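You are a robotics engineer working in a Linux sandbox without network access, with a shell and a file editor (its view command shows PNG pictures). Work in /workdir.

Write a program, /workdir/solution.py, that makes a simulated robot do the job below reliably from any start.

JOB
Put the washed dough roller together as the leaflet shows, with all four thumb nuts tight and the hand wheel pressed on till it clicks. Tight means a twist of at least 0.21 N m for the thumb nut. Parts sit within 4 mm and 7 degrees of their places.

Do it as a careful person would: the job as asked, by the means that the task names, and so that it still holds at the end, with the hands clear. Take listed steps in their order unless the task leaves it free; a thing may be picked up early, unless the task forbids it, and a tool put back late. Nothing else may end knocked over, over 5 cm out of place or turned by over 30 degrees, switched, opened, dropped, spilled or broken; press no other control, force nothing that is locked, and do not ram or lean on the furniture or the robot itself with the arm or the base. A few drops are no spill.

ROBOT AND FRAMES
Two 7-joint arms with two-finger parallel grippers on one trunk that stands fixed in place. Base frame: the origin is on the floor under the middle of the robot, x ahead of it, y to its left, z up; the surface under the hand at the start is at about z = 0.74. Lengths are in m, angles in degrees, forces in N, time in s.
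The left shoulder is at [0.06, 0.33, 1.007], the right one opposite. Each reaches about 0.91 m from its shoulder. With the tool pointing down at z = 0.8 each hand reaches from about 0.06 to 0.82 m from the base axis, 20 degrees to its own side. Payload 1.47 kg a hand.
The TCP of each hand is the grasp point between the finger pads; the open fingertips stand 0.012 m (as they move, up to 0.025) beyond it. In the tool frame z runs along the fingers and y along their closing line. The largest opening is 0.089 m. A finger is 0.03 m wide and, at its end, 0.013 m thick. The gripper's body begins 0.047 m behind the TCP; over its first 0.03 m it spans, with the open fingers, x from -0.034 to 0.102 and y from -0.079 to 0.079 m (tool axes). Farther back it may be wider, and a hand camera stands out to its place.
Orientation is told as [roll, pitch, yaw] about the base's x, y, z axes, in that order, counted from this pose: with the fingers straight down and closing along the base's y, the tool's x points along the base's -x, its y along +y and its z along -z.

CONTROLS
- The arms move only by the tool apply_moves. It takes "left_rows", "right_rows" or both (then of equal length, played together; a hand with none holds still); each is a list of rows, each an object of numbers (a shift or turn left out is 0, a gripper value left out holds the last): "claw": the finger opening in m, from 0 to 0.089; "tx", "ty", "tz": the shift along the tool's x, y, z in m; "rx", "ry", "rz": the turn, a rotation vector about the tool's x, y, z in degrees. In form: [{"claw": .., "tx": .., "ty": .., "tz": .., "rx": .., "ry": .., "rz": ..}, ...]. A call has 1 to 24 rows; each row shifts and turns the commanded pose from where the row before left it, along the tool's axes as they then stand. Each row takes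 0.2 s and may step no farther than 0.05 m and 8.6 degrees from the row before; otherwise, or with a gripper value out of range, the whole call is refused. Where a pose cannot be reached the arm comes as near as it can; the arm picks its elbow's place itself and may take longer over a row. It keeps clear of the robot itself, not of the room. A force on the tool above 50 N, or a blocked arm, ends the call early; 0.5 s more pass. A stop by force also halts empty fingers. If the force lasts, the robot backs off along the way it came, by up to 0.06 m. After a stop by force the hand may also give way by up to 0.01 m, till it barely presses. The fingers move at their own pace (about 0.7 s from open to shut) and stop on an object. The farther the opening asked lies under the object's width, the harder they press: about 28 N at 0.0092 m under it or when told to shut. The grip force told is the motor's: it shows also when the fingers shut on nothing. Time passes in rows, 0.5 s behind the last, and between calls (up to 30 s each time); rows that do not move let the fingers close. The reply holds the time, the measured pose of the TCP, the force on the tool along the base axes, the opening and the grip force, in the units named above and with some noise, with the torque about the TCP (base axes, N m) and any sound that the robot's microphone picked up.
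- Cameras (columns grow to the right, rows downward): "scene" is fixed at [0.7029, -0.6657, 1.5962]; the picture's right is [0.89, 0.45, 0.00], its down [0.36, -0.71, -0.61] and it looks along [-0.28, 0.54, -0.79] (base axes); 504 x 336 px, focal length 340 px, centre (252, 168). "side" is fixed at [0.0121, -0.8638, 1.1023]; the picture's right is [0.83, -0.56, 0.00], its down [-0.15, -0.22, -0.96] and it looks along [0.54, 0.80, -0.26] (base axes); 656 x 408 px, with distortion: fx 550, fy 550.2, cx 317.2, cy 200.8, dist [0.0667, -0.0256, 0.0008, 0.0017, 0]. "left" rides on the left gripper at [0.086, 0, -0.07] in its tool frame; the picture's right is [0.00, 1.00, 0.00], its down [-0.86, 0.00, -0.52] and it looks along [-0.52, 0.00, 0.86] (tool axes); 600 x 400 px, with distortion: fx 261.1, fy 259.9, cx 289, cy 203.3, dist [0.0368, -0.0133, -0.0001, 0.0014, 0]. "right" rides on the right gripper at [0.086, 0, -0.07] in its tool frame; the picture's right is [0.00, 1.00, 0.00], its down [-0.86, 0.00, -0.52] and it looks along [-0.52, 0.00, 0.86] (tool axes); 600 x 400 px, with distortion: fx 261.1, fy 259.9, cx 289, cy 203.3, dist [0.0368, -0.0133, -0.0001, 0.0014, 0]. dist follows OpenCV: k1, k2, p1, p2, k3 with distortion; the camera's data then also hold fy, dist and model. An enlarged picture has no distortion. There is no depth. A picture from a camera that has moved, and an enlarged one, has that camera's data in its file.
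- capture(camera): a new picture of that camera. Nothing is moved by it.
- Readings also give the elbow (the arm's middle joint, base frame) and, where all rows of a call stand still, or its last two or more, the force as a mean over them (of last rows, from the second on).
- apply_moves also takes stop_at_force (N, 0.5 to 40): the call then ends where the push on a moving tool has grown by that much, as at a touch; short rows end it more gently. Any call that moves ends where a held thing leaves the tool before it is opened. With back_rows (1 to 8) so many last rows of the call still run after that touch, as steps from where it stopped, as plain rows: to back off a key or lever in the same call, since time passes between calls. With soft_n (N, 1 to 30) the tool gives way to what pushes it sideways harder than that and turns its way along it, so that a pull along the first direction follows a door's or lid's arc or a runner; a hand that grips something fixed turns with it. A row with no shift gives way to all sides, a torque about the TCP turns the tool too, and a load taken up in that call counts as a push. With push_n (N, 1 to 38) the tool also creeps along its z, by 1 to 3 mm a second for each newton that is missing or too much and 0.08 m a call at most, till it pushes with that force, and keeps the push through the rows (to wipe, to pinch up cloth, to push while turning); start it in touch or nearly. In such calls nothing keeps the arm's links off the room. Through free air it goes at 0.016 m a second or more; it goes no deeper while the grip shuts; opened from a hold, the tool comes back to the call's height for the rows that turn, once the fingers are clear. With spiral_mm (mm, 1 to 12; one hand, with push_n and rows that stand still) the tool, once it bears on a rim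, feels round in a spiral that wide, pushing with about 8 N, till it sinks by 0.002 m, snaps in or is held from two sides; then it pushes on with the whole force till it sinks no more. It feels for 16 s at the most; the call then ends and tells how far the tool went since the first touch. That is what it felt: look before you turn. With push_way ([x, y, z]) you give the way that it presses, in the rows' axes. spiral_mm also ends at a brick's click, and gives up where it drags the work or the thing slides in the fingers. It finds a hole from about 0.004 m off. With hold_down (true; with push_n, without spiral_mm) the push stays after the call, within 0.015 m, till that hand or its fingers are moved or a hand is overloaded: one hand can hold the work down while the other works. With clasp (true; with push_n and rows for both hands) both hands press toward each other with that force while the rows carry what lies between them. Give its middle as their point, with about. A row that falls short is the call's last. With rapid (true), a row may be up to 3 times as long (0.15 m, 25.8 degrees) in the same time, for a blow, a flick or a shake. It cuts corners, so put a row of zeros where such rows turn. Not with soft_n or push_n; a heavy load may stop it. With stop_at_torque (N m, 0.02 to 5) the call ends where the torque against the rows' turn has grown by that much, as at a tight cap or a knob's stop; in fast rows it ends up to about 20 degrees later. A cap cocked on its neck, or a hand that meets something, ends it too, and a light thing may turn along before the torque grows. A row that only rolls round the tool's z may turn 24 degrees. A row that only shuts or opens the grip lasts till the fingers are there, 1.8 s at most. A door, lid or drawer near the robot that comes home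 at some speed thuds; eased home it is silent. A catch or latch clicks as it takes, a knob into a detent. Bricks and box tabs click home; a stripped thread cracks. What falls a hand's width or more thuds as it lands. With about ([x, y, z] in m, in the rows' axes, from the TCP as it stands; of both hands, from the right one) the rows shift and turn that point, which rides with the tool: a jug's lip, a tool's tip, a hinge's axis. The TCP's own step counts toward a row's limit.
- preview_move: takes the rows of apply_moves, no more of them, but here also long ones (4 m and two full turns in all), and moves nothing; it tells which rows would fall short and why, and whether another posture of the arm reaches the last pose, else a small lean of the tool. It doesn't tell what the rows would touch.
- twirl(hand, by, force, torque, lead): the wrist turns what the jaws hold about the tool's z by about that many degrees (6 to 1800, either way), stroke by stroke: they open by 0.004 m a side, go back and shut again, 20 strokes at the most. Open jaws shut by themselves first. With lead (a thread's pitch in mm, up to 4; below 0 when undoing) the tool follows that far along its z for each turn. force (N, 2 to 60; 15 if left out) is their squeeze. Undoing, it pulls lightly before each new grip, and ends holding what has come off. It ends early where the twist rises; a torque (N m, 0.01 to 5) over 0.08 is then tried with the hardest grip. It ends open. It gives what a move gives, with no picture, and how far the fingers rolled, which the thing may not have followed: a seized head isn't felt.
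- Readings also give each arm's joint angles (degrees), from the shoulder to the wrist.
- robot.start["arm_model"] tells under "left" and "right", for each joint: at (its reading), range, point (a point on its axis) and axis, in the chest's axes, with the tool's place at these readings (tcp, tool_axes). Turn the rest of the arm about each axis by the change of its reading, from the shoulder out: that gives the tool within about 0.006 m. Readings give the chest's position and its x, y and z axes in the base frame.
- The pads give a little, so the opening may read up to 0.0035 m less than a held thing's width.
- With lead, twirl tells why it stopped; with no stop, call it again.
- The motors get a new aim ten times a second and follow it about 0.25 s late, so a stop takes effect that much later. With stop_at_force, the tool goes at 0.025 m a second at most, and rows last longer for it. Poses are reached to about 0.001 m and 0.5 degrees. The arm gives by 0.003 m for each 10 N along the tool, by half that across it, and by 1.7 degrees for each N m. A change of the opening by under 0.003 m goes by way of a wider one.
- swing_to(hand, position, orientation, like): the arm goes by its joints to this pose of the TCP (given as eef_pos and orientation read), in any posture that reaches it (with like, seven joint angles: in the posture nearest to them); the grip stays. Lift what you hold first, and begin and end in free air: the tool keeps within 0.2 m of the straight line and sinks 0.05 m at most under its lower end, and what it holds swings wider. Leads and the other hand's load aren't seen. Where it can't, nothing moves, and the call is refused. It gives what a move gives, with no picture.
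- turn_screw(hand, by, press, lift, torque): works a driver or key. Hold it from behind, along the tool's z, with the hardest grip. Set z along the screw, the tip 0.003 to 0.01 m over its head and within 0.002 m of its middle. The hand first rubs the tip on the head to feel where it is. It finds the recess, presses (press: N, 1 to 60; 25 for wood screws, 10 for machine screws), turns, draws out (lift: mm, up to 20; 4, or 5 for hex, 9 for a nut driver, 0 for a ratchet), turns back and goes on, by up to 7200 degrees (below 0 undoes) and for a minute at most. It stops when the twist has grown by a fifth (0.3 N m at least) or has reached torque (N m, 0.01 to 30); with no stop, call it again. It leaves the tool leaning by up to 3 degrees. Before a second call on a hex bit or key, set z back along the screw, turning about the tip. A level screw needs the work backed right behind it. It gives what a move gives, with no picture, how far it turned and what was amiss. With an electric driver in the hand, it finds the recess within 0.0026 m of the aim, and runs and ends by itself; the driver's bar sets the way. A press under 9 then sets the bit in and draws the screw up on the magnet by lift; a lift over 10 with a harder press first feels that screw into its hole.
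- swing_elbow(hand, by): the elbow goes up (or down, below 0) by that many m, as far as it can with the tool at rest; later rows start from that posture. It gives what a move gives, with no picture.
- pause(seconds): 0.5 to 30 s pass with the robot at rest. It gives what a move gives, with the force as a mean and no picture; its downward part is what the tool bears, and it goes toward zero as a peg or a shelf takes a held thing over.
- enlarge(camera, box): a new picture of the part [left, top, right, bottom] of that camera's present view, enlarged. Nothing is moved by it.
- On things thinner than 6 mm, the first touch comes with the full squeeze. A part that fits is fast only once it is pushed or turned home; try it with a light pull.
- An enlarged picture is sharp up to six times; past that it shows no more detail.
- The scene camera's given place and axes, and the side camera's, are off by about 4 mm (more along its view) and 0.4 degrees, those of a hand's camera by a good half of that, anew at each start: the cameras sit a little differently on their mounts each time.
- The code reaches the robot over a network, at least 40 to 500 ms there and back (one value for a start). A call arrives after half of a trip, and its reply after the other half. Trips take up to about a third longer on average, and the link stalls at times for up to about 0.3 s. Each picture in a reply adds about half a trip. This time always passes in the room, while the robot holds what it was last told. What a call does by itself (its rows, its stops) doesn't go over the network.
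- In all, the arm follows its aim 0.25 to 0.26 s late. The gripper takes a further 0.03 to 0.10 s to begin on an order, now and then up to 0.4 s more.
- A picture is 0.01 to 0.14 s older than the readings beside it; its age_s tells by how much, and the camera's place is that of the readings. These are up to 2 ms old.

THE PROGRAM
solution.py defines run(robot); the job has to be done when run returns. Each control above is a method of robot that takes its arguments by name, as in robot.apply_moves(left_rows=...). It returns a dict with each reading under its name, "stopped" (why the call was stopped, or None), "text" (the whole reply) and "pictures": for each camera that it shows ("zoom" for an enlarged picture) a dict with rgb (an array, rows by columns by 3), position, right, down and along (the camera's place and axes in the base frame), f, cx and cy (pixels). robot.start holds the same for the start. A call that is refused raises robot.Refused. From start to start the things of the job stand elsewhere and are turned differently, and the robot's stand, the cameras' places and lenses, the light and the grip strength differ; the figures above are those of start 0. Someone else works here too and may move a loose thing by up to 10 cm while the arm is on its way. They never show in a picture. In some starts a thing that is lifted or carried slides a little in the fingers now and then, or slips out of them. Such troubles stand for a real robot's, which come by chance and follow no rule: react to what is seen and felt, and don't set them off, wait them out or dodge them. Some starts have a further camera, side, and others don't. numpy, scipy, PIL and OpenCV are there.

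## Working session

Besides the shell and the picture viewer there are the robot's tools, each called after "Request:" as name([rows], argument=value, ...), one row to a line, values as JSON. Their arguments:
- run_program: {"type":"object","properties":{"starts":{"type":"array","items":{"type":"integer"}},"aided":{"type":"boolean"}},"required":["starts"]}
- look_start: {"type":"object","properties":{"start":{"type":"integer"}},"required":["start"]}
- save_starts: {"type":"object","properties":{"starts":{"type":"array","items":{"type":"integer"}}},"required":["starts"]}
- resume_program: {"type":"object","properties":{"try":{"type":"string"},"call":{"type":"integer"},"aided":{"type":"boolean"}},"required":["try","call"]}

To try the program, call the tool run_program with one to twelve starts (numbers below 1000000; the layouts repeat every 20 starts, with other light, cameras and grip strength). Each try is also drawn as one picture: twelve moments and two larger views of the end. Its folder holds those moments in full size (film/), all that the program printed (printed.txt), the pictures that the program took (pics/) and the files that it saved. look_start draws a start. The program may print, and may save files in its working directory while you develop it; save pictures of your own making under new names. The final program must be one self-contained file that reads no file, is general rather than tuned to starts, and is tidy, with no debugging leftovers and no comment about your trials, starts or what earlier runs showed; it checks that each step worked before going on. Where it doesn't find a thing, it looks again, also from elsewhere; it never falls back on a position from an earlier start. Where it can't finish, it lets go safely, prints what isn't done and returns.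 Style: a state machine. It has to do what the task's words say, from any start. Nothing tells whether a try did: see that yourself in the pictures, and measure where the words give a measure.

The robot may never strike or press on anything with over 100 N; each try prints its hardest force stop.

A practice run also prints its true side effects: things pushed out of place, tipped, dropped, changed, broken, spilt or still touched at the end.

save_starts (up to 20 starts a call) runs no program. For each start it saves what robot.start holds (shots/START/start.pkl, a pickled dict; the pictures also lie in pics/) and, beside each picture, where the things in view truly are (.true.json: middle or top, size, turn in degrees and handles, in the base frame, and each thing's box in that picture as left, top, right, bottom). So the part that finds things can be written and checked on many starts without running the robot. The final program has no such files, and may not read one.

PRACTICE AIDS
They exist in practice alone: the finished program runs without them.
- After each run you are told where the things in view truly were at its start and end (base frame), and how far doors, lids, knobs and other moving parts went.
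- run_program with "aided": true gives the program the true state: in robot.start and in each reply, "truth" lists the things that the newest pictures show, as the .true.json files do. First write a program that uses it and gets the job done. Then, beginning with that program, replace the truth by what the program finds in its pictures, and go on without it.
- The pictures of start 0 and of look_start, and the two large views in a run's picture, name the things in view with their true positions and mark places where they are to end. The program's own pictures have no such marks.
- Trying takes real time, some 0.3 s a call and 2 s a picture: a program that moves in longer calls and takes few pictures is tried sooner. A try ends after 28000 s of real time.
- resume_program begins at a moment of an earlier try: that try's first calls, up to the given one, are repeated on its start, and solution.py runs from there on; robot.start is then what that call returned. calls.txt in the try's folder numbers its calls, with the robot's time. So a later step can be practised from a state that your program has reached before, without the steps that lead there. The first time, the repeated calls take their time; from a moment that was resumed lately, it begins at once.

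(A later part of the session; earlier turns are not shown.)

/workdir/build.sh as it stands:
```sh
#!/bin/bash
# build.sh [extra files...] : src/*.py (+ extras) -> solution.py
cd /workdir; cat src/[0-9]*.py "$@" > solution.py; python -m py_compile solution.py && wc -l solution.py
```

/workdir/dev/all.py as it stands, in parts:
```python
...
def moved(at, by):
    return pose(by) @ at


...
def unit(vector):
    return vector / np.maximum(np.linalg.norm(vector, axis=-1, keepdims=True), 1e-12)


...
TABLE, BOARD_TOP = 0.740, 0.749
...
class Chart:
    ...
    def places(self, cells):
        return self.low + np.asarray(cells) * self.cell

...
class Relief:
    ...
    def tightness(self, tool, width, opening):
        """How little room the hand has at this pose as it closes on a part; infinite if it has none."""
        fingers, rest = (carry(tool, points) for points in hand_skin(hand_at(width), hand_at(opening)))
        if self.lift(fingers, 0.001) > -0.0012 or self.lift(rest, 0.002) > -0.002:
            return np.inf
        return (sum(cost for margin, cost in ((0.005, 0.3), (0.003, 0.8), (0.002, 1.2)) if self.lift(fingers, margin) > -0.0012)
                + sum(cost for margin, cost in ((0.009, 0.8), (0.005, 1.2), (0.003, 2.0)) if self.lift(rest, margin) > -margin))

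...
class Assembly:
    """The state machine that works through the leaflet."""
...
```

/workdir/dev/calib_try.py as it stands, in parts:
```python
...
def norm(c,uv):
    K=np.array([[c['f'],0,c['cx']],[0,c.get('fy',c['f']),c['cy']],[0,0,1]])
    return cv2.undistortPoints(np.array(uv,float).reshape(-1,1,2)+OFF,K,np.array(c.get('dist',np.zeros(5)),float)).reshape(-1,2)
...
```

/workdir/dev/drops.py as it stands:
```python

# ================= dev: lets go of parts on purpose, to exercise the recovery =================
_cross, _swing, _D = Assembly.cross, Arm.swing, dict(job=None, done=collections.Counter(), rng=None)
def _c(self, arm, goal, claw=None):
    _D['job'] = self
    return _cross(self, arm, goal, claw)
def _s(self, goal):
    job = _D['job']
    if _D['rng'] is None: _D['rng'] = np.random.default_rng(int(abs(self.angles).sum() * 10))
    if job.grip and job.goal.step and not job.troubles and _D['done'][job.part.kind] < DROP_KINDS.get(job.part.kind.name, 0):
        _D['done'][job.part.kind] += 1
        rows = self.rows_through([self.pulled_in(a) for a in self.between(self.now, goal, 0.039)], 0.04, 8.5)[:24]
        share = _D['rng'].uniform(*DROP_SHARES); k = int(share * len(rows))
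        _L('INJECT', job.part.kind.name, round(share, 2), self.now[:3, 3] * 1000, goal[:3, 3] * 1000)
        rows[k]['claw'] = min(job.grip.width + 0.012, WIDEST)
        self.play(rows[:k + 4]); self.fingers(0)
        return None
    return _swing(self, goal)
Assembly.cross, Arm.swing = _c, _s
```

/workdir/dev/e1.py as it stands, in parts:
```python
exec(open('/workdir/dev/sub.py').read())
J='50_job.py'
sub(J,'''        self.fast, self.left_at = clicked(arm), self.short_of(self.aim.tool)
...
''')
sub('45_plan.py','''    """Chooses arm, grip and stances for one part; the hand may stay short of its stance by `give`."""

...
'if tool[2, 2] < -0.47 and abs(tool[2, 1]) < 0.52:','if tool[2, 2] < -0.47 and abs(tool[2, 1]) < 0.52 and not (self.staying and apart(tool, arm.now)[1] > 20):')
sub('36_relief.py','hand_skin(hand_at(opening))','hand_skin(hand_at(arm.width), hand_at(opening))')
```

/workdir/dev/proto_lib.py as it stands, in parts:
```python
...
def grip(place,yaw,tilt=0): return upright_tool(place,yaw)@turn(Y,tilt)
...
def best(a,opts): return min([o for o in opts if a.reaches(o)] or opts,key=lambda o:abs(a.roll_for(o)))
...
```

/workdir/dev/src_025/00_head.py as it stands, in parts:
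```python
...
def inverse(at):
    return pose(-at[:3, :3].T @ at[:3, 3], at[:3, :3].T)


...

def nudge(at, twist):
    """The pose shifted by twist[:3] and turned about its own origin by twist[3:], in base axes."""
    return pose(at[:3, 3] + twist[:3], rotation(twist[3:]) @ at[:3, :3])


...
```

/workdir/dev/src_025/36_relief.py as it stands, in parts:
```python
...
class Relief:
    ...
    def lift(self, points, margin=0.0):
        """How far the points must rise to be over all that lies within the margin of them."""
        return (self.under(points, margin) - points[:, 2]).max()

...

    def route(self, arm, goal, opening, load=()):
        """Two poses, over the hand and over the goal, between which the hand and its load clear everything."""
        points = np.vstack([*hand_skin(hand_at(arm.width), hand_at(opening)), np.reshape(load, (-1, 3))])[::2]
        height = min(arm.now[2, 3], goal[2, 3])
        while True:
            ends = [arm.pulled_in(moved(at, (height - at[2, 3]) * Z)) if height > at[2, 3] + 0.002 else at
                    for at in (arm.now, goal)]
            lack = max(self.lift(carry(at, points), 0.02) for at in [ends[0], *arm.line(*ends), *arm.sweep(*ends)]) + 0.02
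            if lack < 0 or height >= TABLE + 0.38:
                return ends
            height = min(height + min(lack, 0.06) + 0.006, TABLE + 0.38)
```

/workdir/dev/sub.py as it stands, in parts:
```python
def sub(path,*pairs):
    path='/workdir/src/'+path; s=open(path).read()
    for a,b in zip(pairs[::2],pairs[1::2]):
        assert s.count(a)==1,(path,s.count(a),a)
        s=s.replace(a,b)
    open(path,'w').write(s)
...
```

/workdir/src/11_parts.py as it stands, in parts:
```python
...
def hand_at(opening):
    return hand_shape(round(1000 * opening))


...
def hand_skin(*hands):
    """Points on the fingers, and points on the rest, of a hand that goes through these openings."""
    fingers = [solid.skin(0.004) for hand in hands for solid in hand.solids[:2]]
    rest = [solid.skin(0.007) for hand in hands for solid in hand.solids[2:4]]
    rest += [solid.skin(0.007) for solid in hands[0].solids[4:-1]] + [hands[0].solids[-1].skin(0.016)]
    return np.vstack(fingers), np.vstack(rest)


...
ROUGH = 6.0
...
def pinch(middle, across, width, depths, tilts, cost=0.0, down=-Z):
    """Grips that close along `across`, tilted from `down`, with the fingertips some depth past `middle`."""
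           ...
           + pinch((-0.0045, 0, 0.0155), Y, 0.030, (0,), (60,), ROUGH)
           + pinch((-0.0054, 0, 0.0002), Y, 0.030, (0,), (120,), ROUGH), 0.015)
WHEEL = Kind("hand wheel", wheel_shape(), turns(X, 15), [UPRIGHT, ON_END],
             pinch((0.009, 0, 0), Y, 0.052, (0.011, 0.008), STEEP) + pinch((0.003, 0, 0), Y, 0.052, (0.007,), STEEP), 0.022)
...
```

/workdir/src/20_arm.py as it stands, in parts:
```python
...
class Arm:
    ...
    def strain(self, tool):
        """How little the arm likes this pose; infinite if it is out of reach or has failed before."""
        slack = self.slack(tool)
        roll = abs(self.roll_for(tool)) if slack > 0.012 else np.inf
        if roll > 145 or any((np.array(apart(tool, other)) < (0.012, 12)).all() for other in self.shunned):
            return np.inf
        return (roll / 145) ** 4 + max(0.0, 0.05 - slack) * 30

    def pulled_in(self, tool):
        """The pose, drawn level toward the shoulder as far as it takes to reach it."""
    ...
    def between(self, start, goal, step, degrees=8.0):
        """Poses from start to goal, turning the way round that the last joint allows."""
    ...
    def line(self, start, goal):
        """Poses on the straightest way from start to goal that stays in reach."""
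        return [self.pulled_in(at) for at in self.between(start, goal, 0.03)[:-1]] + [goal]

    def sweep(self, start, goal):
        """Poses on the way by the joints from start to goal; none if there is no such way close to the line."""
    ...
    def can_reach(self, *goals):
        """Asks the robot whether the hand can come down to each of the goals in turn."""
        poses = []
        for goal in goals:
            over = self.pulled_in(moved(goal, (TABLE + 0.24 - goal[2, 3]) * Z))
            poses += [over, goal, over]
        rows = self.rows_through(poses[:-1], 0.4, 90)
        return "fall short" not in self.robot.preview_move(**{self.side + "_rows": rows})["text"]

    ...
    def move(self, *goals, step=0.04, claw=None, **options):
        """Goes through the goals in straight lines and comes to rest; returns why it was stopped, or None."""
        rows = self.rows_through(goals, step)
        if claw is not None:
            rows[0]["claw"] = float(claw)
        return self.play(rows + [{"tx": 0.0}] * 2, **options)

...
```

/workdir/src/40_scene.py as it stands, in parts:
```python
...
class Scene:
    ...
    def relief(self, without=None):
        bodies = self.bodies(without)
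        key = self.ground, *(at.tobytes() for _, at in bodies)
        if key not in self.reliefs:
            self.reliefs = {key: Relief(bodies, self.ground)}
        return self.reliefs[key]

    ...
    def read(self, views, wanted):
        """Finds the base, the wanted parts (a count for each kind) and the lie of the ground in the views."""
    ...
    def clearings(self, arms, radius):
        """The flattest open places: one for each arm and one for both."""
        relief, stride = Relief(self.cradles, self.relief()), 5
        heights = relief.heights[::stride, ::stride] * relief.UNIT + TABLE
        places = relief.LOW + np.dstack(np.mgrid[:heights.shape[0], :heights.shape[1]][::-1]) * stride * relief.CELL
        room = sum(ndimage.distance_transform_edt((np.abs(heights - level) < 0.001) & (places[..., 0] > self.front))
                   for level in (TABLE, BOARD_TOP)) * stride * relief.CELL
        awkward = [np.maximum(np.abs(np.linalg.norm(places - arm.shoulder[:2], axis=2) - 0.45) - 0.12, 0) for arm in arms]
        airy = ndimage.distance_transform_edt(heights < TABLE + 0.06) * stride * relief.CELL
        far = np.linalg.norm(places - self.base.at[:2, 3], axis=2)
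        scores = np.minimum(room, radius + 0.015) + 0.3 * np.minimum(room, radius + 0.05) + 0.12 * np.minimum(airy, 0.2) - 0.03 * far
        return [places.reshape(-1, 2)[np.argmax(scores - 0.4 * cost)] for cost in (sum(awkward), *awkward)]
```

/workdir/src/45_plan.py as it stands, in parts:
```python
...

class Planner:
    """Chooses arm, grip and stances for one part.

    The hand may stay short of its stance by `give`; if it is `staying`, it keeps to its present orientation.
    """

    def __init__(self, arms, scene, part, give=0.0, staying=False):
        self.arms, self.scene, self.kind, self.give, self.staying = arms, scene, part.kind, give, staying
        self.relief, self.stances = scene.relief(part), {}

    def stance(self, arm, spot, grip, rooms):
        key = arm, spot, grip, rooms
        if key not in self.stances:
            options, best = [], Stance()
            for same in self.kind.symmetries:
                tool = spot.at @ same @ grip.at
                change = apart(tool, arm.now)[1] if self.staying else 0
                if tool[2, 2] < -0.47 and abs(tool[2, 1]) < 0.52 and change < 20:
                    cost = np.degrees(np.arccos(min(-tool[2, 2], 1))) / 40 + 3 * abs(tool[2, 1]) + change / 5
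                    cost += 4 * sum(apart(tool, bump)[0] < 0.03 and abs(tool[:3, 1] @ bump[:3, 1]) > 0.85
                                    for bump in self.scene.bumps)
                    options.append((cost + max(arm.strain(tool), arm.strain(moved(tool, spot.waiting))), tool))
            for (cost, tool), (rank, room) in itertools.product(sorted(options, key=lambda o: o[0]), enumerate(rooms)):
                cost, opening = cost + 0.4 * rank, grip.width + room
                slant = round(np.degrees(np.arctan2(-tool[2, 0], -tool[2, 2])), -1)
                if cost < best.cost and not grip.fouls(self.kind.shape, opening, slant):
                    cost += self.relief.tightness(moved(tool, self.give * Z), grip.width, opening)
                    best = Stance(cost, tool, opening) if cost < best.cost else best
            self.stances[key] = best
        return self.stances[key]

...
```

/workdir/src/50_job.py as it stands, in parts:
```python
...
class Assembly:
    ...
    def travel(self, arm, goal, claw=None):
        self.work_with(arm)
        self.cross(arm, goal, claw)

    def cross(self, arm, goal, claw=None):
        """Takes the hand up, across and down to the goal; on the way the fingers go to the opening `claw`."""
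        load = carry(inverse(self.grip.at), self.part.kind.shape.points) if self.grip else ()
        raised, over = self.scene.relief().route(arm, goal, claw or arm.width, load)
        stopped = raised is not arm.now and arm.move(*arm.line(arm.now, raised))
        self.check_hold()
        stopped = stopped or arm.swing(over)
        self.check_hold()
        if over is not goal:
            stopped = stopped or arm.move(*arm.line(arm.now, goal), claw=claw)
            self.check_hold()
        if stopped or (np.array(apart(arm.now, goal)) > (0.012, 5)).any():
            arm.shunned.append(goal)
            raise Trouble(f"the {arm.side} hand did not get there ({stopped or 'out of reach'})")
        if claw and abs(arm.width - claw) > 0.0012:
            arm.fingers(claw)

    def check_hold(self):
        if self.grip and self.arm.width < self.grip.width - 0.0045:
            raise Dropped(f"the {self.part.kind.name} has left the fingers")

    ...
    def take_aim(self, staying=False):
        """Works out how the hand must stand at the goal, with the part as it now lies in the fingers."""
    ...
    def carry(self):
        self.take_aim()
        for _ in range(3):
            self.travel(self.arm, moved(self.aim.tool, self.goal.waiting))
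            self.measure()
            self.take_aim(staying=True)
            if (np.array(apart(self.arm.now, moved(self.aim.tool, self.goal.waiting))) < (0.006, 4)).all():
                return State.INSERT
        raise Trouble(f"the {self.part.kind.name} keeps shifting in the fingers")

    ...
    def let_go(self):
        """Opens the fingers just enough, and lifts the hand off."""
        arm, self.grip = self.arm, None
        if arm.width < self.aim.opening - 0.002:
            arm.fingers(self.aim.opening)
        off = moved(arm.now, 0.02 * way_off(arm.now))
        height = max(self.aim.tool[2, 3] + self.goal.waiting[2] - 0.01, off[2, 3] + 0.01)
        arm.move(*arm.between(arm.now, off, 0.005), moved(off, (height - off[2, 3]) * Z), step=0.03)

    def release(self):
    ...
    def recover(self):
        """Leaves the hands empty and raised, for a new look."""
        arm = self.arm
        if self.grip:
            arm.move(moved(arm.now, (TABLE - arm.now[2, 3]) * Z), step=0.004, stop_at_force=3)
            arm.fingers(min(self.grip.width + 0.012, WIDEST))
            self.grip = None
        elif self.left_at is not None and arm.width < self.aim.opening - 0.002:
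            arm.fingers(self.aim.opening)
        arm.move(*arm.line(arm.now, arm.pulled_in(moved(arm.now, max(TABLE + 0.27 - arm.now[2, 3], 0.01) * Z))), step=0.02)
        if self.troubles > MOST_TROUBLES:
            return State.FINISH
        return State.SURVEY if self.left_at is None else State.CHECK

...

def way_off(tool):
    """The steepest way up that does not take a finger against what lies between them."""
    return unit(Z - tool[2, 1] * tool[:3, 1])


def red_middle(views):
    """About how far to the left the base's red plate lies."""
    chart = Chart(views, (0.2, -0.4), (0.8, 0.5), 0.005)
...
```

```bash
cd /workdir && python - <<'E'
exec(open('dev/sub.py').read())
sub('45_plan.py','abs(tool[2, 1]) < 0.52 and change','abs(tool[2, 1]) < 0.74 and change',
'''                    cost += self.relief.tightness(moved(tool, self.give * Z), grip.width, opening)
''','''                    cost += self.relief.tightness(moved(tool, self.give * Z), grip.width, opening)
                    if abs(tool[2, 1]) > 0.3 and cost < best.cost:
                        cost += 2 + self.relief.tightness(moved(tool, 0.04 * way_off(tool)), grip.width, opening)
''',
'''class Planner:
''','''def way_off(tool):
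    """The steepest way up that does not take a finger against what lies between them."""
    return unit(Z - tool[2, 1] * tool[:3, 1])


class Planner:
''')
sub('50_job.py','''def way_off(tool):
    """The steepest way up that does not take a finger against what lies between them."""
    return unit(Z - tool[2, 1] * tool[:3, 1])


''','')
sub('40_scene.py','''        room = sum(ndimage.distance_transform_edt((np.abs(heights - level) < 0.001) & (places[..., 0] > self.front))
                   for level in (TABLE, BOARD_TOP)) * stride * relief.CELL
''','''        surveyed = (places[..., 0] > self.front) & (np.abs(places[..., 1] - self.base.at[1, 3]) < 0.56)
        room = sum(ndimage.distance_transform_edt((np.abs(heights - level) < 0.001) & surveyed)
                   for level in (TABLE, BOARD_TOP)) * stride * relief.CELL
''')
E
python dev/t_replan.py 028_start214 1 side;python dev/t_replan.py 028_start211 1 side; (timeout 550 python dev/t_mc.py near 14 > /tmp/near.txt & timeout 550 python dev/t_mc.py on 14 > /tmp/on.txt; wait); cat /tmp/near.txt; echo; cat /tmp/on.txt
```

```text
[0.53 0.03 0.78] [[0.01, 0.0, 1.0], [0.69, 0.72, -0.0], [-0.72, 0.69, 0.0]] 20sR ('left', 0.02, array([ 0.  , -0.06,  0.14]), array([-0.5 , -0.62, -0.6 ]), np.float64(5.847110590096103)) 14.2 s
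[ 0.55 -0.15  0.77] [[0.1, -0.54, 0.84], [0.03, -0.84, -0.55], [0.99, 0.09, -0.07]] 17sR ('right', 0.039, array([-0.02,  0.03,  0.08]), array([-0.51,  0.24, -0.83]), np.float64(3.2580261745710333)) 5.6 s
side frame (6240) 2s 1:15sR 1:20sR 1:15sR 1:14sR 1:15sR 1:14sR 1:15sR 1:15sR 1:15sR 1:15sR 1:15sR 1:15sR 1:15sR 1:15sR
steel roller (1200) 1s 0:2 0:3 0:3 0:2 0:3 0:2 0:3 0:3 0:5 0:2 0:3 0:2 0:3 0:5
gap block (2880) 2s 0:4 0:8R 0:7R 2:12R 0:8R 0:7R 2:12R 0:7R 2:11R 0:10R 0:4 0:8R 0:8R 1:10R
feed table (2640) 0s 0:2 0:2 0:2 0:2 0:2 0:2 0:2>16 0:2 0:2 0:2 2:27sR 0:2 0:2 0:2
wooden roller (720) 1s 0:0 0:1 0:0 0:0 0:1>16 0:1 0:6 0:0 0:5 0:0 0:2 0:0 0:11>8 0:0>8
top block (3120) 4s 1:21sR>16 2:15R 0:13sR>8 1:19sR>16 1:14R 0:12R 0:13sR>16 0:6R 2:16R 0:12sR>8 1:9R 0:3 0:2 0:15sR>8
top bar (1680) 1s 1:25sR 0:2 1:25sR>8 0:12sR>8 0:NONE>16 0:13sR>8 0:0 0:1>16 2:25sR 2:25sR 0:0 2:19R 2:12sR 0:0>8
thumb nut (480) 2s 2:NONE 0:11sR>8 0:11sR>8 0:3 0:3 2:NONE 2:NONE 0:1 0:1 0:3 0:3 2:NONE 0:3 0:11sR>8
hand wheel (480) 3s 1:4 1:3 1:4 0:5 0:6R 0:8R>8 0:12sR>8 0:NONE>24 0:7R>8 0:18sR 0:NONE>16 0:NONE>16 0:12sR>8 0:7R

side frame (6240) 1s 1:14sR 1:14sR 1:15sR 1:14sR 1:18sR 1:14sR 1:15sR 1:14sR 1:14sR 1:14sR 1:15sR 1:19sR 1:14sR 1:14sR
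steel roller (1200) 1s 0:2 0:3 0:5 0:2 0:3 0:3 0:2 0:5 0:6 0:3 0:3 0:9 0:3 0:3
gap block (2880) 3s 0:3 2:10R 0:3 1:9R 0:13sR 0:10R 0:NONE 0:7R 1:9R 0:4 0:7R 2:11R 0:8R 1:10R
feed table (2640) 1s 0:2 1:5 1:15sR 0:2 0:2 0:2 2:27sR 0:2 0:2 1:5 2:27sR 2:27sR 0:2 0:2
wooden roller (720) 0s 0:0 0:1 0:0 0:0 0:0 0:2 0:0 0:8 0:10 0:0 0:0 0:0 0:5 0:0
top block (3120) 2s 0:6R 2:22sR 0:2 2:17R 2:14R 1:9R 2:14sR 0:2 0:6R 0:4 0:2 0:6R 0:2 2:19sR
top bar (1680) 1s 0:1 0:0 0:13sR 1:25sR 2:12sR 0:11sR 2:13sR 0:12sR 0:0 0:13sR 1:25sR 0:0 0:0 1:25sR
thumb nut (480) 1s 1:19sR 1:18sR 0:0 0:4 0:11sR 0:0 0:11sR 2:NONE 0:0 0:1 1:17sR 1:17sR 0:0 1:20sR
hand wheel (480) 2s 2:6R 0:15sR 0:2 1:4 2:8R 0:2 2:10R 1:3 0:18sR 0:2 0:2 1:3 0:3 2:8R
```

```bash
cd /workdir && python - <<'E'
exec(open('dev/sub.py').read())
between('36_relief.py','    def route(self',None,'''    def route(self, arm, goal, points):
        """Two poses, over the hand and over the goal, between which these points of the tool clear everything."""
        height = min(arm.now[2, 3], goal[2, 3])
        while True:
            ends = [arm.pulled_in(at_height(at, height)) if height > at[2, 3] + 0.002 else at for at in (arm.now, goal)]
            lack = max(self.lift(carry(at, points), 0.02) for at in [ends[0], *arm.line(*ends), *arm.sweep(*ends)]) + 0.02
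            if lack < 0 or height >= TABLE + 0.38:
                return ends
            height = min(height + min(lack, 0.06) + 0.006, TABLE + 0.38)

    def last_low(self, arm, goal, points):
        """The farthest pose toward the goal that these points of the tool get to while they stay low."""
        last, rise = arm.now, 0.0
        for at in arm.line(arm.now, at_height(goal, arm.now[2, 3])):
            lack = self.lift(carry(at, points), 0.03) + 0.024
            if lack > 0.06:
                break
            last, rise = at, max(rise, lack)
        return moved(last, rise * Z)
''')
sub('00_head.py','''def nudge(at, twist):''','''def at_height(at, height):
    return moved(at, (height - at[2, 3]) * Z)


def nudge(at, twist):''')
sub('20_arm.py','moved(goal, (TABLE + 0.24 - goal[2, 3]) * Z)','at_height(goal, TABLE + 0.24)')
sub('50_job.py','''        load = carry(inverse(self.grip.at), self.part.kind.shape.points) if self.grip else ()
        raised, over = self.scene.relief().route(arm, goal, claw or arm.width, load)
''','''        raised, over = self.scene.relief().route(arm, goal, self.moving_points(arm, claw))
''','''    def check_hold(self):
''','''    def moving_points(self, arm, claw=None):
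        """Points, in the tool frame, all over the hand and what it holds."""
        load = [carry(inverse(self.grip.at), self.part.kind.shape.points)] if self.grip else []
        return np.vstack([*hand_skin(hand_at(arm.width), hand_at(claw or arm.width)), *load])[::2]

    def check_hold(self):
''','''        self.take_aim()
        for _ in range(3):
''','''        """Keeps the part low for as long as the way is free, so that it has no long fall if it slips."""
        self.take_aim()
        low = self.scene.relief().last_low(self.arm, self.aim.tool, self.moving_points(self.arm))
        if np.linalg.norm((low - self.arm.now)[:2, 3]) > 0.05 and self.arm.strain(low) < np.inf:
            self.travel(self.arm, low)
        for _ in range(3):
''','''        height = max(self.aim.tool[2, 3] + self.goal.waiting[2] - 0.01, off[2, 3] + 0.01)
        arm.move(*arm.between(arm.now, off, 0.005), moved(off, (height - off[2, 3]) * Z), step=0.03)
''','''        height = max(self.aim.tool[2, 3] + self.goal.waiting[2] - 0.01, off[2, 3] + 0.01)
        arm.move(*arm.between(arm.now, off, 0.005), at_height(off, height), step=0.03)
''','''            arm.move(moved(arm.now, (TABLE - arm.now[2, 3]) * Z), step=0.004''','''            arm.move(at_height(arm.now, TABLE), step=0.004''',
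'''        arm.move(*arm.line(arm.now, arm.pulled_in(moved(arm.now, max(TABLE + 0.27 - arm.now[2, 3], 0.01) * Z))), step=0.02)
''','''        raised = at_height(arm.now, max(TABLE + 0.27, arm.now[2, 3] + 0.01))
        arm.move(*arm.line(arm.now, arm.pulled_in(raised)), step=0.02)
''')
sub('11_parts.py','''           + pinch((-0.0054, 0, 0.0002), Y, 0.030, (0,), (120,), ROUGH), 0.015)''','''           + pinch((-0.0054, 0, 0.0002), Y, 0.030, (0,), (120,), ROUGH)
           + pinch((0, 0, 0.0075), Z, 0.015, (0.005,), (0,), ROUGH, X), 0.015)''')
E
timeout 500 python dev/t_mc.py near 14 "thumb nut"; timeout 500 python dev/t_mc.py open 6 "thumb nut"; timeout 500 python dev/t_mc.py on 14 "thumb nut"
```

```text
thumb nut (960) 2s 1:17sR 2:14sR 0:3 0:3 0:3 0:5 0:1 0:2 0:2 0:3 2:18sR 1:19sR>8 1:NONE>8 1:20sR
thumb nut (960) 1s 0:0 1:17sR 2:5 0:0 1:17sR 2:5
thumb nut (960) 2s 1:18sR 0:0 1:17sR 0:1 2:15sR 0:3 0:2 2:15sR 1:17sR 2:16sR 0:1 0:0 0:1 1:17sR
```

```bash
cd /workdir && python - <<'E'
s=open('dev/drops.py').read()
s=s.replace("DROP_KINDS.get(job.part.kind.name, 0):","DROP_KINDS.get(job.part.kind.name, 0) and (goal[2, 3] > job.aim.tool[2, 3] + job.goal.waiting[2] - 0.01 or _D['rng'].random() < 0.25):")
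s+='''_after = Assembly.after_trouble
def _a(self, state, trouble):
    if 'is to be seen' in str(trouble) or 'no way to bring' in str(trouble) or 'not where' in str(trouble): self.troubles += 1
    return _after(self, state, trouble)
Assembly.after_trouble = _a
'''
open('dev/drops.py','w').write(s)
E
cat > dev/cfgC.py <<'E'

DROP_KINDS = {'side frame': 1, 'gap block': 1, 'feed table': 1, 'top block': 1, 'top bar': 1, 'thumb nut': 2, 'hand wheel': 1}; DROP_SHARES = (0, 0.8)
E
./build.sh dev/shim.py dev/cfgC.py dev/drops.py
```

```text
2353 solution.py
```

Request:
run_program(starts=[228,229,230,231,234,235])

```text
start 228: the program ran to its end; ended at 2126 s after 1075 calls; force stops 0; side effects: none; picture: runs/029_start228/film.png
truly, at the start (base frame, m): roller base middle [0.469, 0.095, 0.821], turned -131.0 degrees; steel roller middle [0.331, 0.4, 0.769], turned -180.0 degrees; wooden roller middle [0.406, 0.41, 0.769], turned -180.0 degrees; side frame middle [0.51, -0.09, 0.81], turned -90.0 degrees; gap block middle [0.28, -0.221, 0.757], turned -100.0 degrees; top block middle [0.625, -0.129, 0.753], turned -168.0 degrees; top bar middle [0.565, 0.485, 0.761], turned -180.0 degrees; feed table middle [0.485, 0.491, 0.762], turned -90.0 degrees; side frame middle [0.51, -0.16, 0.81], turned -90.0 degrees; gap block middle [0.396, -0.208, 0.765], turned 104.0 degrees; top block middle [0.544, -0.198, 0.762], turned -87.0 degrees; top bar middle [0.565, 0.335, 0.761], turned -180.0 degrees; feed table middle [0.485, 0.329, 0.762], turned -90.0 degrees; hand wheel middle [0.511, -0.262, 0.775], turned 178.0 degrees; thumb nut middle [0.674, -0.141, 0.747], turned 90.0 degrees; thumb nut middle [0.299, -0.039, 0.747], turned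 -5.0 degrees
truly, at the end (base frame, m): roller base middle [0.469, 0.095, 0.821], turned -131.0 degrees; steel roller middle [0.465, 0.088, 0.794], turned 138.0 degrees; wooden roller middle [0.471, 0.095, 0.841], turned 138.0 degrees; side frame middle [0.413, 0.031, 0.815], turned -131.0 degrees; gap block middle [0.527, 0.16, 0.818], turned -132.0 degrees; top block middle [0.413, 0.031, 0.862], turned 49.0 degrees; top bar middle [0.526, 0.16, 0.882], turned 49.0 degrees; feed table middle [0.429, 0.131, 0.817], turned -131.0 degrees; side frame middle [0.526, 0.159, 0.815], turned -132.0 degrees; gap block middle [0.413, 0.032, 0.818], turned -131.0 degrees; top block middle [0.526, 0.159, 0.862], turned -132.0 degrees; top bar middle [0.414, 0.031, 0.882], turned -131.0 degrees; feed table middle [0.509, 0.06, 0.817], turned -132.0 degrees; hand wheel middle [0.388, 0.002, 0.794], turned 138.0 degrees; thumb nut middle [0.498, 0.183, 0.894], turned 18.0 degrees; thumb nut middle [0.386, 0.055, 0.894], turned -16.0 degrees
Trouble in trying to bring it before its seat: the side frame has left the fingers
Trouble in trying to see that the part sits right: the side frame is not in its seat
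Trouble in trying to bring it before its seat: the gap block has left the fingers
Trouble in trying to see that the part sits right: the gap block is not in its seat
Trouble in trying to bring it before its seat: the feed table has left the fingers
Trouble in trying to bring it before its seat: the top block has left the fingers
Trouble in trying to bring it before its seat: the top bar has left the fingers
Trouble in trying to bring it before its seat: the thumb nut has left the fingers
Trouble in trying to see that the part sits right: the thumb nut is not in its seat
Trouble in trying to bring it before its seat: the thumb nut has left the fingers
Trouble in trying to see that the part sits right: the thumb nut is not in its seat
Trouble in trying to choose the next part and look at it closely: the thumb nut is not where it was seen
Trouble in trying to bring it before its seat: the hand wheel has left the fingers
The dough roller is put together.
sim 2126 s, real 3203 s, cpu 109 s, 1075 calls, 288 MB

start 229: the program ran to its end; ended at 2166 s after 1010 calls; force stops 0; side effects: none; picture: runs/029_start229/film.png
truly, at the start (base frame, m): roller base middle [0.414, 0.099, 0.821], turned 90.0 degrees; steel roller middle [0.333, 0.408, 0.769], turned 174.0 degrees; wooden roller middle [0.409, 0.41, 0.769], turned 174.0 degrees; side frame middle [0.51, -0.09, 0.81], turned -90.0 degrees; gap block middle [0.311, -0.298, 0.765], turned 165.0 degrees; top block middle [0.389, -0.173, 0.762], turned -25.0 degrees; top bar middle [0.576, 0.468, 0.761], turned 174.0 degrees; feed table middle [0.497, 0.482, 0.762], turned -96.0 degrees; side frame middle [0.51, -0.16, 0.81], turned -90.0 degrees; gap block middle [0.367, -0.293, 0.765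], turned 130.0 degrees; top block middle [0.293, -0.371, 0.753], turned 70.0 degrees; top bar middle [0.559, 0.318, 0.761], turned 174.0 degrees; feed table middle [0.575, 0.103, 0.753], turned 112.0 degrees; hand wheel middle [0.511, -0.262, 0.775], turned 178.0 degrees; thumb nut middle [0.425, -0.362, 0.747], turned 71.0 degrees; thumb nut middle [0.659, -0.122, 0.747], turned 149.0 degrees
truly, at the end (base frame, m): roller base middle [0.414, 0.099, 0.821], turned 90.0 degrees; steel roller middle [0.414, 0.09, 0.794], turned 180.0 degrees; wooden roller middle [0.413, 0.1, 0.841], turned 0.0 degrees; side frame middle [0.414, 0.184, 0.815], turned 90.0 degrees; gap block middle [0.414, 0.185, 0.818], turned 90.0 degrees; top block middle [0.414, 0.016, 0.862], turned -90.0 degrees; top bar middle [0.415, 0.014, 0.882], turned 90.0 degrees; feed table middle [0.36, 0.099, 0.817], turned -90.0 degrees; side frame middle [0.414, 0.015, 0.815], turned -90.0 degrees; gap block middle [0.414, 0.016, 0.818], turned 90.0 degrees; top block middle [0.414, 0.185, 0.862], turned 90.0 degrees; top bar middle [0.436, 0.236, 0.745], turned -95.0 degrees; feed table middle [0.468, 0.1, 0.817], turned 90.0 degrees; hand wheel middle [0.414, -0.025, 0.794], turned 180.0 degrees; thumb nut middle [0.45, 0.014, 0.894], turned 168.0 degrees; thumb nut middle [0.45, 0.184, 0.894], turned 94.0 degrees
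Trouble in trying to bring it before its seat: the side frame has left the fingers
Trouble in trying to see that the part sits right: the side frame is not in its seat
Trouble in trying to bring it before its seat: the gap block has left the fingers
Trouble in trying to bring it before its seat: the feed table has left the fingers
Trouble in trying to see that the part sits right: the feed table is not in its seat
Trouble in trying to bring it before its seat: the top block has left the fingers
Trouble in trying to take the part: the fingers met something on their way to the top block
Trouble in trying to bring it before its seat: the top bar has left the fingers
Trouble in trying to bring it before its seat: the thumb nut has left the fingers
Trouble in trying to bring it before its seat: the thumb nut has left the fingers
Trouble in trying to see that the part sits right: the thumb nut is not in its seat
Trouble in trying to bring it before its seat: the hand wheel has left the fingers
The dough roller is put together.
sim 2165 s, real 3233 s, cpu 212 s, 1010 calls, 305 MB

start 230: the program ran to its end; ended at 2322 s after 1317 calls; force stops 0; side effects: none; picture: runs/029_start230/film.png
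truly, at the start (base frame, m): roller base middle [0.576, -0.01, 0.821], turned -91.0 degrees; steel roller middle [0.482, 0.302, 0.769], turned -175.0 degrees; wooden roller middle [0.556, 0.319, 0.769], turned -175.0 degrees; side frame middle [0.66, -0.19, 0.81], turned -90.0 degrees; gap block middle [0.77, -0.053, 0.756], turned -115.0 degrees; top block middle [0.671, -0.417, 0.762], turned 76.0 degrees; top bar middle [0.708, 0.407, 0.761], turned -175.0 degrees; feed table middle [0.606, 0.474, 0.762], turned -177.0 degrees; side frame middle [0.66, -0.26, 0.81], turned -90.0 degrees; gap block middle [0.572, -0.46, 0.754], turned 111.0 degrees; top block middle [0.563, -0.188, 0.762], turned -55.0 degrees; top bar middle [0.721, 0.258, 0.761], turned -175.0 degrees; feed table middle [0.642, 0.245, 0.762], turned -85.0 degrees; hand wheel middle [0.661, -0.362, 0.775], turned 178.0 degrees; thumb nut middle [0.441, -0.197, 0.749], turned -155.0 degrees; thumb nut middle [0.471, -0.394, 0.756], turned -104.0 degrees
truly, at the end (base frame, m): roller base middle [0.576, -0.01, 0.821], turned -91.0 degrees; steel roller middle [0.576, -0.021, 0.794], turned 179.0 degrees; wooden roller middle [0.576, -0.01, 0.841], turned 179.0 degrees; side frame middle [0.576, 0.075, 0.815], turned -91.0 degrees; top block middle [0.576, 0.074, 0.862], turned 90.0 degrees; top bar middle [0.575, -0.096, 0.882], turned 90.0 degrees; feed table middle [0.63, -0.01, 0.817], turned 90.0 degrees; side frame middle [0.575, -0.095, 0.815], turned -91.0 degrees; gap block middle [0.574, -0.095, 0.818], turned -91.0 degrees; top block middle [0.574, -0.095, 0.862], turned -91.0 degrees; top bar middle [0.671, 0.25, 0.754], turned 89.0 degrees; feed table middle [0.521, -0.01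, 0.817], turned -91.0 degrees; hand wheel middle [0.661, -0.362, 0.775], turned 178.0 degrees; thumb nut middle [0.539, -0.095, 0.894], turned -155.0 degrees; thumb nut middle [0.611, -0.095, 0.894], turned -115.0 degrees; thumb nut middle [0.541, 0.075, 0.894], turned 98.0 degrees
o see that the part sits right: the side frame is not in its seat
Trouble in trying to take the part: the side frame is no longer there
Trouble in trying to bring it before its seat: the feed table cannot be brought home in this grip
Trouble in trying to put the part on the table: the feed table cannot be brought home in this grip
Trouble in trying to bring it before its seat: the feed table cannot be brought home in this grip
Trouble in trying to put the part on the table: the feed table cannot be brought home in this grip
Trouble in trying to bring it before its seat: the feed table has left the fingers
Trouble in trying to see that the part sits right: the feed table is not in its seat
Trouble in trying to bring it before its seat: the top block has left the fingers
Trouble in trying to see that the part sits right: the top block is not in its seat
Trouble in trying to choose the next part and look at it closely: the top block is not where it was seen
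Trouble in trying to choose the next part and look at it closely: the top block is not where it was seen
Trouble in trying to bring it before its seat: the top bar has left the fingers
Trouble in trying to bring it before its seat: the thumb nut has left the fingers
Trouble in trying to choose the next part and look at it closely: the thumb nut is not where it was seen
Trouble in trying to move a neighbour out of the part's way: there is no way to bring the thumb nut to its seat
Trouble in trying to bring it before its seat: the thumb nut has left the fingers
Trouble in trying to choose the next part and look at it closely: the thumb nut is not where it was seen
Trouble in trying to move a neighbour out of the part's way: there is no way to bring the thumb nut to its seat
Trouble in trying to choose the next part and look at it closely: the thumb nut is not where it was seen
Trouble in trying to choose the next part and look at it closely: the thumb nut is not where it was seen
Trouble in trying to move a neighbour out of the part's way: there is no way to bring the thumb nut to its seat
Trouble in trying to choose the next part and look at it closely: the thumb nut is not where it was seen
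Trouble in trying to choose the next part and look at it closely: the thumb nut is not where it was seen
Trouble in trying to move a neighbour out of the part's way: there is no way to bring the thumb nut to its seat
Not done: 1 x thumb nut
Not done: 1 x hand wheel
sim 2322 s, real 3462 s, cpu 275 s, 1317 calls, 295 MB

start 231: the program ran to its end; ended at 1748 s after 954 calls; force stops 0; side effects: none; picture: runs/029_start231/film.png
truly, at the start (base frame, m): roller base middle [0.508, -0.039, 0.821], turned -174.0 degrees; steel roller middle [0.381, 0.3, 0.769], turned -180.0 degrees; wooden roller middle [0.456, 0.31, 0.769], turned -180.0 degrees; side frame middle [0.555, -0.177, 0.81], turned -91.0 degrees; gap block middle [0.523, -0.462, 0.756], turned -42.0 degrees; top block middle [0.587, -0.424, 0.758], turned -140.0 degrees; top bar middle [0.615, 0.385, 0.761], turned -180.0 degrees; feed table middle [0.712, 0.39, 0.753], turned 79.0 degrees; side frame middle [0.554, -0.247, 0.81], turned -91.0 degrees; gap block middle [0.363, -0.461, 0.756], turned 109.0 degrees; top block middle [0.665, -0.29, 0.753], turned -169.0 degrees; top bar middle [0.615, 0.235, 0.761], turned -180.0 degrees; feed table middle [0.535, 0.229, 0.762], turned -90.0 degrees; hand wheel middle [0.552, -0.349, 0.775], turned 177.0 degrees; thumb nut middle [0.449, -0.221, 0.756], turned 102.0 degrees; thumb nut middle [0.388, -0.159, 0.756], turned 6.0 degrees
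truly, at the end (base frame, m): roller base middle [0.507, -0.039, 0.821], turned -174.0 degrees; steel roller middle [0.499, -0.041, 0.794], turned 96.0 degrees; wooden roller middle [0.507, -0.039, 0.841], turned -84.0 degrees; side frame middle [0.423, -0.048, 0.815], turned 6.0 degrees; gap block middle [0.423, -0.048, 0.818], turned 6.0 degrees; top block middle [0.423, -0.048, 0.862], turned 6.0 degrees; top bar middle [0.592, -0.031, 0.882], turned 6.0 degrees; feed table middle [0.513, -0.093, 0.817], turned 6.0 degrees; side frame middle [0.593, -0.031, 0.815], turned 6.0 degrees; gap block middle [0.593, -0.03, 0.818], turned -174.0 degrees; top block middle [0.593, -0.03, 0.862], turned 6.0 degrees; top bar middle [0.453, 0.1, 0.745], turned 157.0 degrees; feed table middle [0.503, 0.015, 0.817], turned -174.0 degrees; hand wheel middle [0.385, -0.053, 0.794], turned -84.0 degrees; thumb nut middle [0.427, -0.084, 0.894], turned 165.0 degrees; thumb nut middle [0.419, -0.012, 0.894], turned 139.0 degrees
Trouble in trying to bring it before its seat: the side frame has left the fingers
Trouble in trying to see that the part sits right: the side frame is not in its seat
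Trouble in trying to bring it before its seat: the gap block has left the fingers
Trouble in trying to bring it before its seat: the feed table has left the fingers
Trouble in trying to see that the part sits right: the feed table is not in its seat
Trouble in trying to bring it before its seat: the top block has left the fingers
Trouble in trying to put the part on the table: the top block has left the fingers
Trouble in trying to bring it before its seat: the top bar has left the fingers
Trouble in trying to bring it before its seat: the thumb nut has left the fingers
Trouble in trying to see that the part sits right: the thumb nut is not in its seat
Trouble in trying to bring it before its seat: the thumb nut has left the fingers
Trouble in trying to bring it before its seat: the hand wheel has left the fingers
The dough roller is put together.
sim 1748 s, real 2707 s, cpu 127 s, 954 calls, 291 MB

start 234: the program ran to its end; ended at 1821 s after 1018 calls; force stops 0; side effects: roll nut0 on the floor; picture: runs/029_start234/film.png
truly, at the start (base frame, m): roller base middle [0.489, 0.131, 0.821], turned -2.0 degrees; steel roller middle [0.431, 0.45, 0.769], turned -180.0 degrees; wooden roller middle [0.506, 0.46, 0.769], turned -180.0 degrees; side frame middle [0.61, -0.04, 0.81], turned -90.0 degrees; gap block middle [0.509, -0.135, 0.765], turned -23.0 degrees; top block middle [0.583, 0.017, 0.753], turned 117.0 degrees; top bar middle [0.665, 0.535, 0.761], turned -180.0 degrees; feed table middle [0.585, 0.541, 0.762], turned -90.0 degrees; side frame middle [0.61, -0.11, 0.81], turned -90.0 degrees; gap block middle [0.659, 0.039, 0.756], turned 114.0 degrees; top block middle [0.382, -0.206, 0.754], turned 54.0 degrees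; top bar middle [0.665, 0.385, 0.761], turned -180.0 degrees; feed table middle [0.684, 0.193, 0.753], turned -87.0 degrees; hand wheel middle [0.611, -0.212, 0.775], turned 178.0 degrees; thumb nut middle [0.391, -0.117, 0.749], turned 111.0 degrees; thumb nut middle [0.711, 0.011, 0.747], turned 95.0 degrees
truly, at the end (base frame, m): roller base middle [0.489, 0.131, 0.821], turned -2.0 degrees; steel roller middle [0.479, 0.131, 0.794], turned 88.0 degrees; wooden roller middle [0.49, 0.13, 0.841], turned 88.0 degrees; side frame middle [0.404, 0.134, 0.815], turned -2.0 degrees; gap block middle [0.574, 0.129, 0.818], turned -2.0 degrees; top block middle [0.404, 0.133, 0.862], turned 178.0 degrees; top bar middle [0.573, 0.127, 0.882], turned -2.0 degrees; feed table middle [0.491, 0.185, 0.817], turned 179.0 degrees; side frame middle [0.574, 0.129, 0.815], turned 178.0 degrees; gap block middle [0.403, 0.134, 0.818], turned -2.0 degrees; top block middle [0.574, 0.128, 0.862], turned -2.0 degrees; top bar middle [0.403, 0.133, 0.882], turned 178.0 degrees; feed table middle [0.487, 0.076, 0.817], turned 178.0 degrees; hand wheel middle [0.611, -0.212, 0.775], turned 178.0 degrees; thumb nut middle [0.267, 0.117, 0.007], turned 26.0 degrees; thumb nut middle [0.402, 0.098, 0.894], turned -41.0 degrees
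Trouble in trying to bring it before its seat: the side frame has left the fingers
Trouble in trying to bring it before its seat: the gap block has left the fingers
Trouble in trying to take the part: the fingers met something on their way to the gap block
Trouble in trying to bring it before its seat: the feed table has left the fingers
Trouble in trying to bring it before its seat: the top block has left the fingers
Trouble in trying to bring it before its seat: the top bar has left the fingers
Trouble in trying to put the part on the table: the top bar has left the fingers
Trouble in trying to bring it before its seat: the thumb nut has left the fingers
Trouble in trying to see that the part sits right: the thumb nut is not in its seat
Trouble in trying to bring it before its seat: the thumb nut has left the fingers
Trouble in trying to choose the next part and look at it closely: the thumb nut is not where it was seen
Trouble in trying to choose the next part and look at it closely: the thumb nut is not where it was seen
Trouble in trying to choose the next part and look at it closely: the thumb nut is not where it was seen
Trouble in trying to choose the next part and look at it closely: the thumb nut is not where it was seen
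Trouble in trying to choose the next part and look at it closely: the thumb nut is not where it was seen
Trouble in trying to choose the next part and look at it closely: there is no good look at the thumb nut
Not done: 1 x thumb nut
Not done: 1 x hand wheel
sim 1821 s, real 2766 s, cpu 138 s, 1018 calls, 285 MB

start 235: the program ran to its end; ended at 2217 s after 1049 calls; force stops 0; side effects: none; picture: runs/029_start235/film.png
truly, at the start (base frame, m): roller base middle [0.383, 0.183, 0.821], turned -157.0 degrees; steel roller middle [0.334, 0.467, 0.769], turned 178.0 degrees; wooden roller middle [0.409, 0.475, 0.769], turned 178.0 degrees; side frame middle [0.51, -0.04, 0.81], turned -90.0 degrees; gap block middle [0.411, -0.273, 0.765], turned -10.0 degrees; top block middle [0.453, -0.176, 0.762], turned 171.0 degrees; top bar middle [0.571, 0.544, 0.761], turned 178.0 degrees; feed table middle [0.499, 0.568, 0.762], turned -106.0 degrees; side frame middle [0.51, -0.11, 0.81], turned -90.0 degrees; gap block middle [0.405, -0.059, 0.765], turned -74.0 degrees; top block middle [0.283, -0.224, 0.754], turned -96.0 degrees; top bar middle [0.566, 0.394, 0.761], turned 178.0 degrees; feed table middle [0.486, 0.391, 0.762], turned -92.0 degrees; hand wheel middle [0.51, -0.212, 0.775], turned 178.0 degrees; thumb nut middle [0.652, -0.205, 0.747], turned -48.0 degrees; thumb nut middle [0.3, -0.319, 0.747], turned -38.0 degrees
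truly, at the end (base frame, m): roller base middle [0.383, 0.183, 0.821], turned -157.0 degrees; steel roller middle [0.374, 0.177, 0.794], turned 113.0 degrees; wooden roller middle [0.383, 0.182, 0.841], turned 113.0 degrees; side frame middle [0.304, 0.149, 0.815], turned 23.0 degrees; gap block middle [0.305, 0.149, 0.818], turned 23.0 degrees; top block middle [0.304, 0.15, 0.862], turned -157.0 degrees; top bar middle [0.461, 0.215, 0.882], turned 23.0 degrees; feed table middle [0.363, 0.232, 0.817], turned -157.0 degrees; side frame middle [0.462, 0.216, 0.815], turned -157.0 degrees; gap block middle [0.462, 0.215, 0.818], turned 23.0 degrees; top block middle [0.462, 0.216, 0.862], turned -157.0 degrees; top bar middle [0.304, 0.151, 0.882], turned 22.0 degrees; feed table middle [0.404, 0.132, 0.817], turned -157.0 degrees; hand wheel middle [0.51, -0.212, 0.775], turned 178.0 degrees; thumb nut middle [0.343, 0.08, 0.756], turned 103.0 degrees; thumb nut middle [0.29, -0.338, 0.747], turned -61.0 degrees
Trouble in trying to bring it before its seat: the side frame has left the fingers
Trouble in trying to bring it before its seat: the gap block has left the fingers
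Trouble in trying to take the part: the fingers met something on their way to the gap block
Trouble in trying to bring it before its seat: the feed table has left the fingers
Trouble in trying to bring it before its seat: the feed table has left the fingers
Trouble in trying to bring it before its seat: the feed table has left the fingers
Trouble in trying to see that the part sits right: the feed table is not in its seat
Trouble in trying to bring it before its seat: the top block has left the fingers
Trouble in trying to see that the part sits right: the top block is not in its seat
Trouble in trying to bring it before its seat: the top bar has left the fingers
Trouble in trying to bring it before its seat: the thumb nut has left the fingers
Trouble in trying to see that the part sits right: the thumb nut is not in its seat
Trouble in trying to choose the next part and look at it closely: the thumb nut is not where it was seen
Trouble in trying to choose the next part and look at it closely: the thumb nut is not where it was seen
Trouble in trying to bring it before its seat: the thumb nut has left the fingers
Trouble in trying to see that the part sits right: the thumb nut is not in its seat
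Trouble in trying to move a neighbour out of the part's way: there is no way to bring the thumb nut to its seat
Trouble in trying to move a neighbour out of the part's way: there is no way to bring the thumb nut to its seat
Trouble in trying to choose the next part and look at it closely: the thumb nut is not where it was seen
Trouble in trying to choose the next part and look at it closely: the thumb nut is not where it was seen
Not done: 3 x thumb nut
Not done: 1 x hand wheel
sim 2217 s, real 3089 s, cpu 272 s, 1049 calls, 297 MB
```

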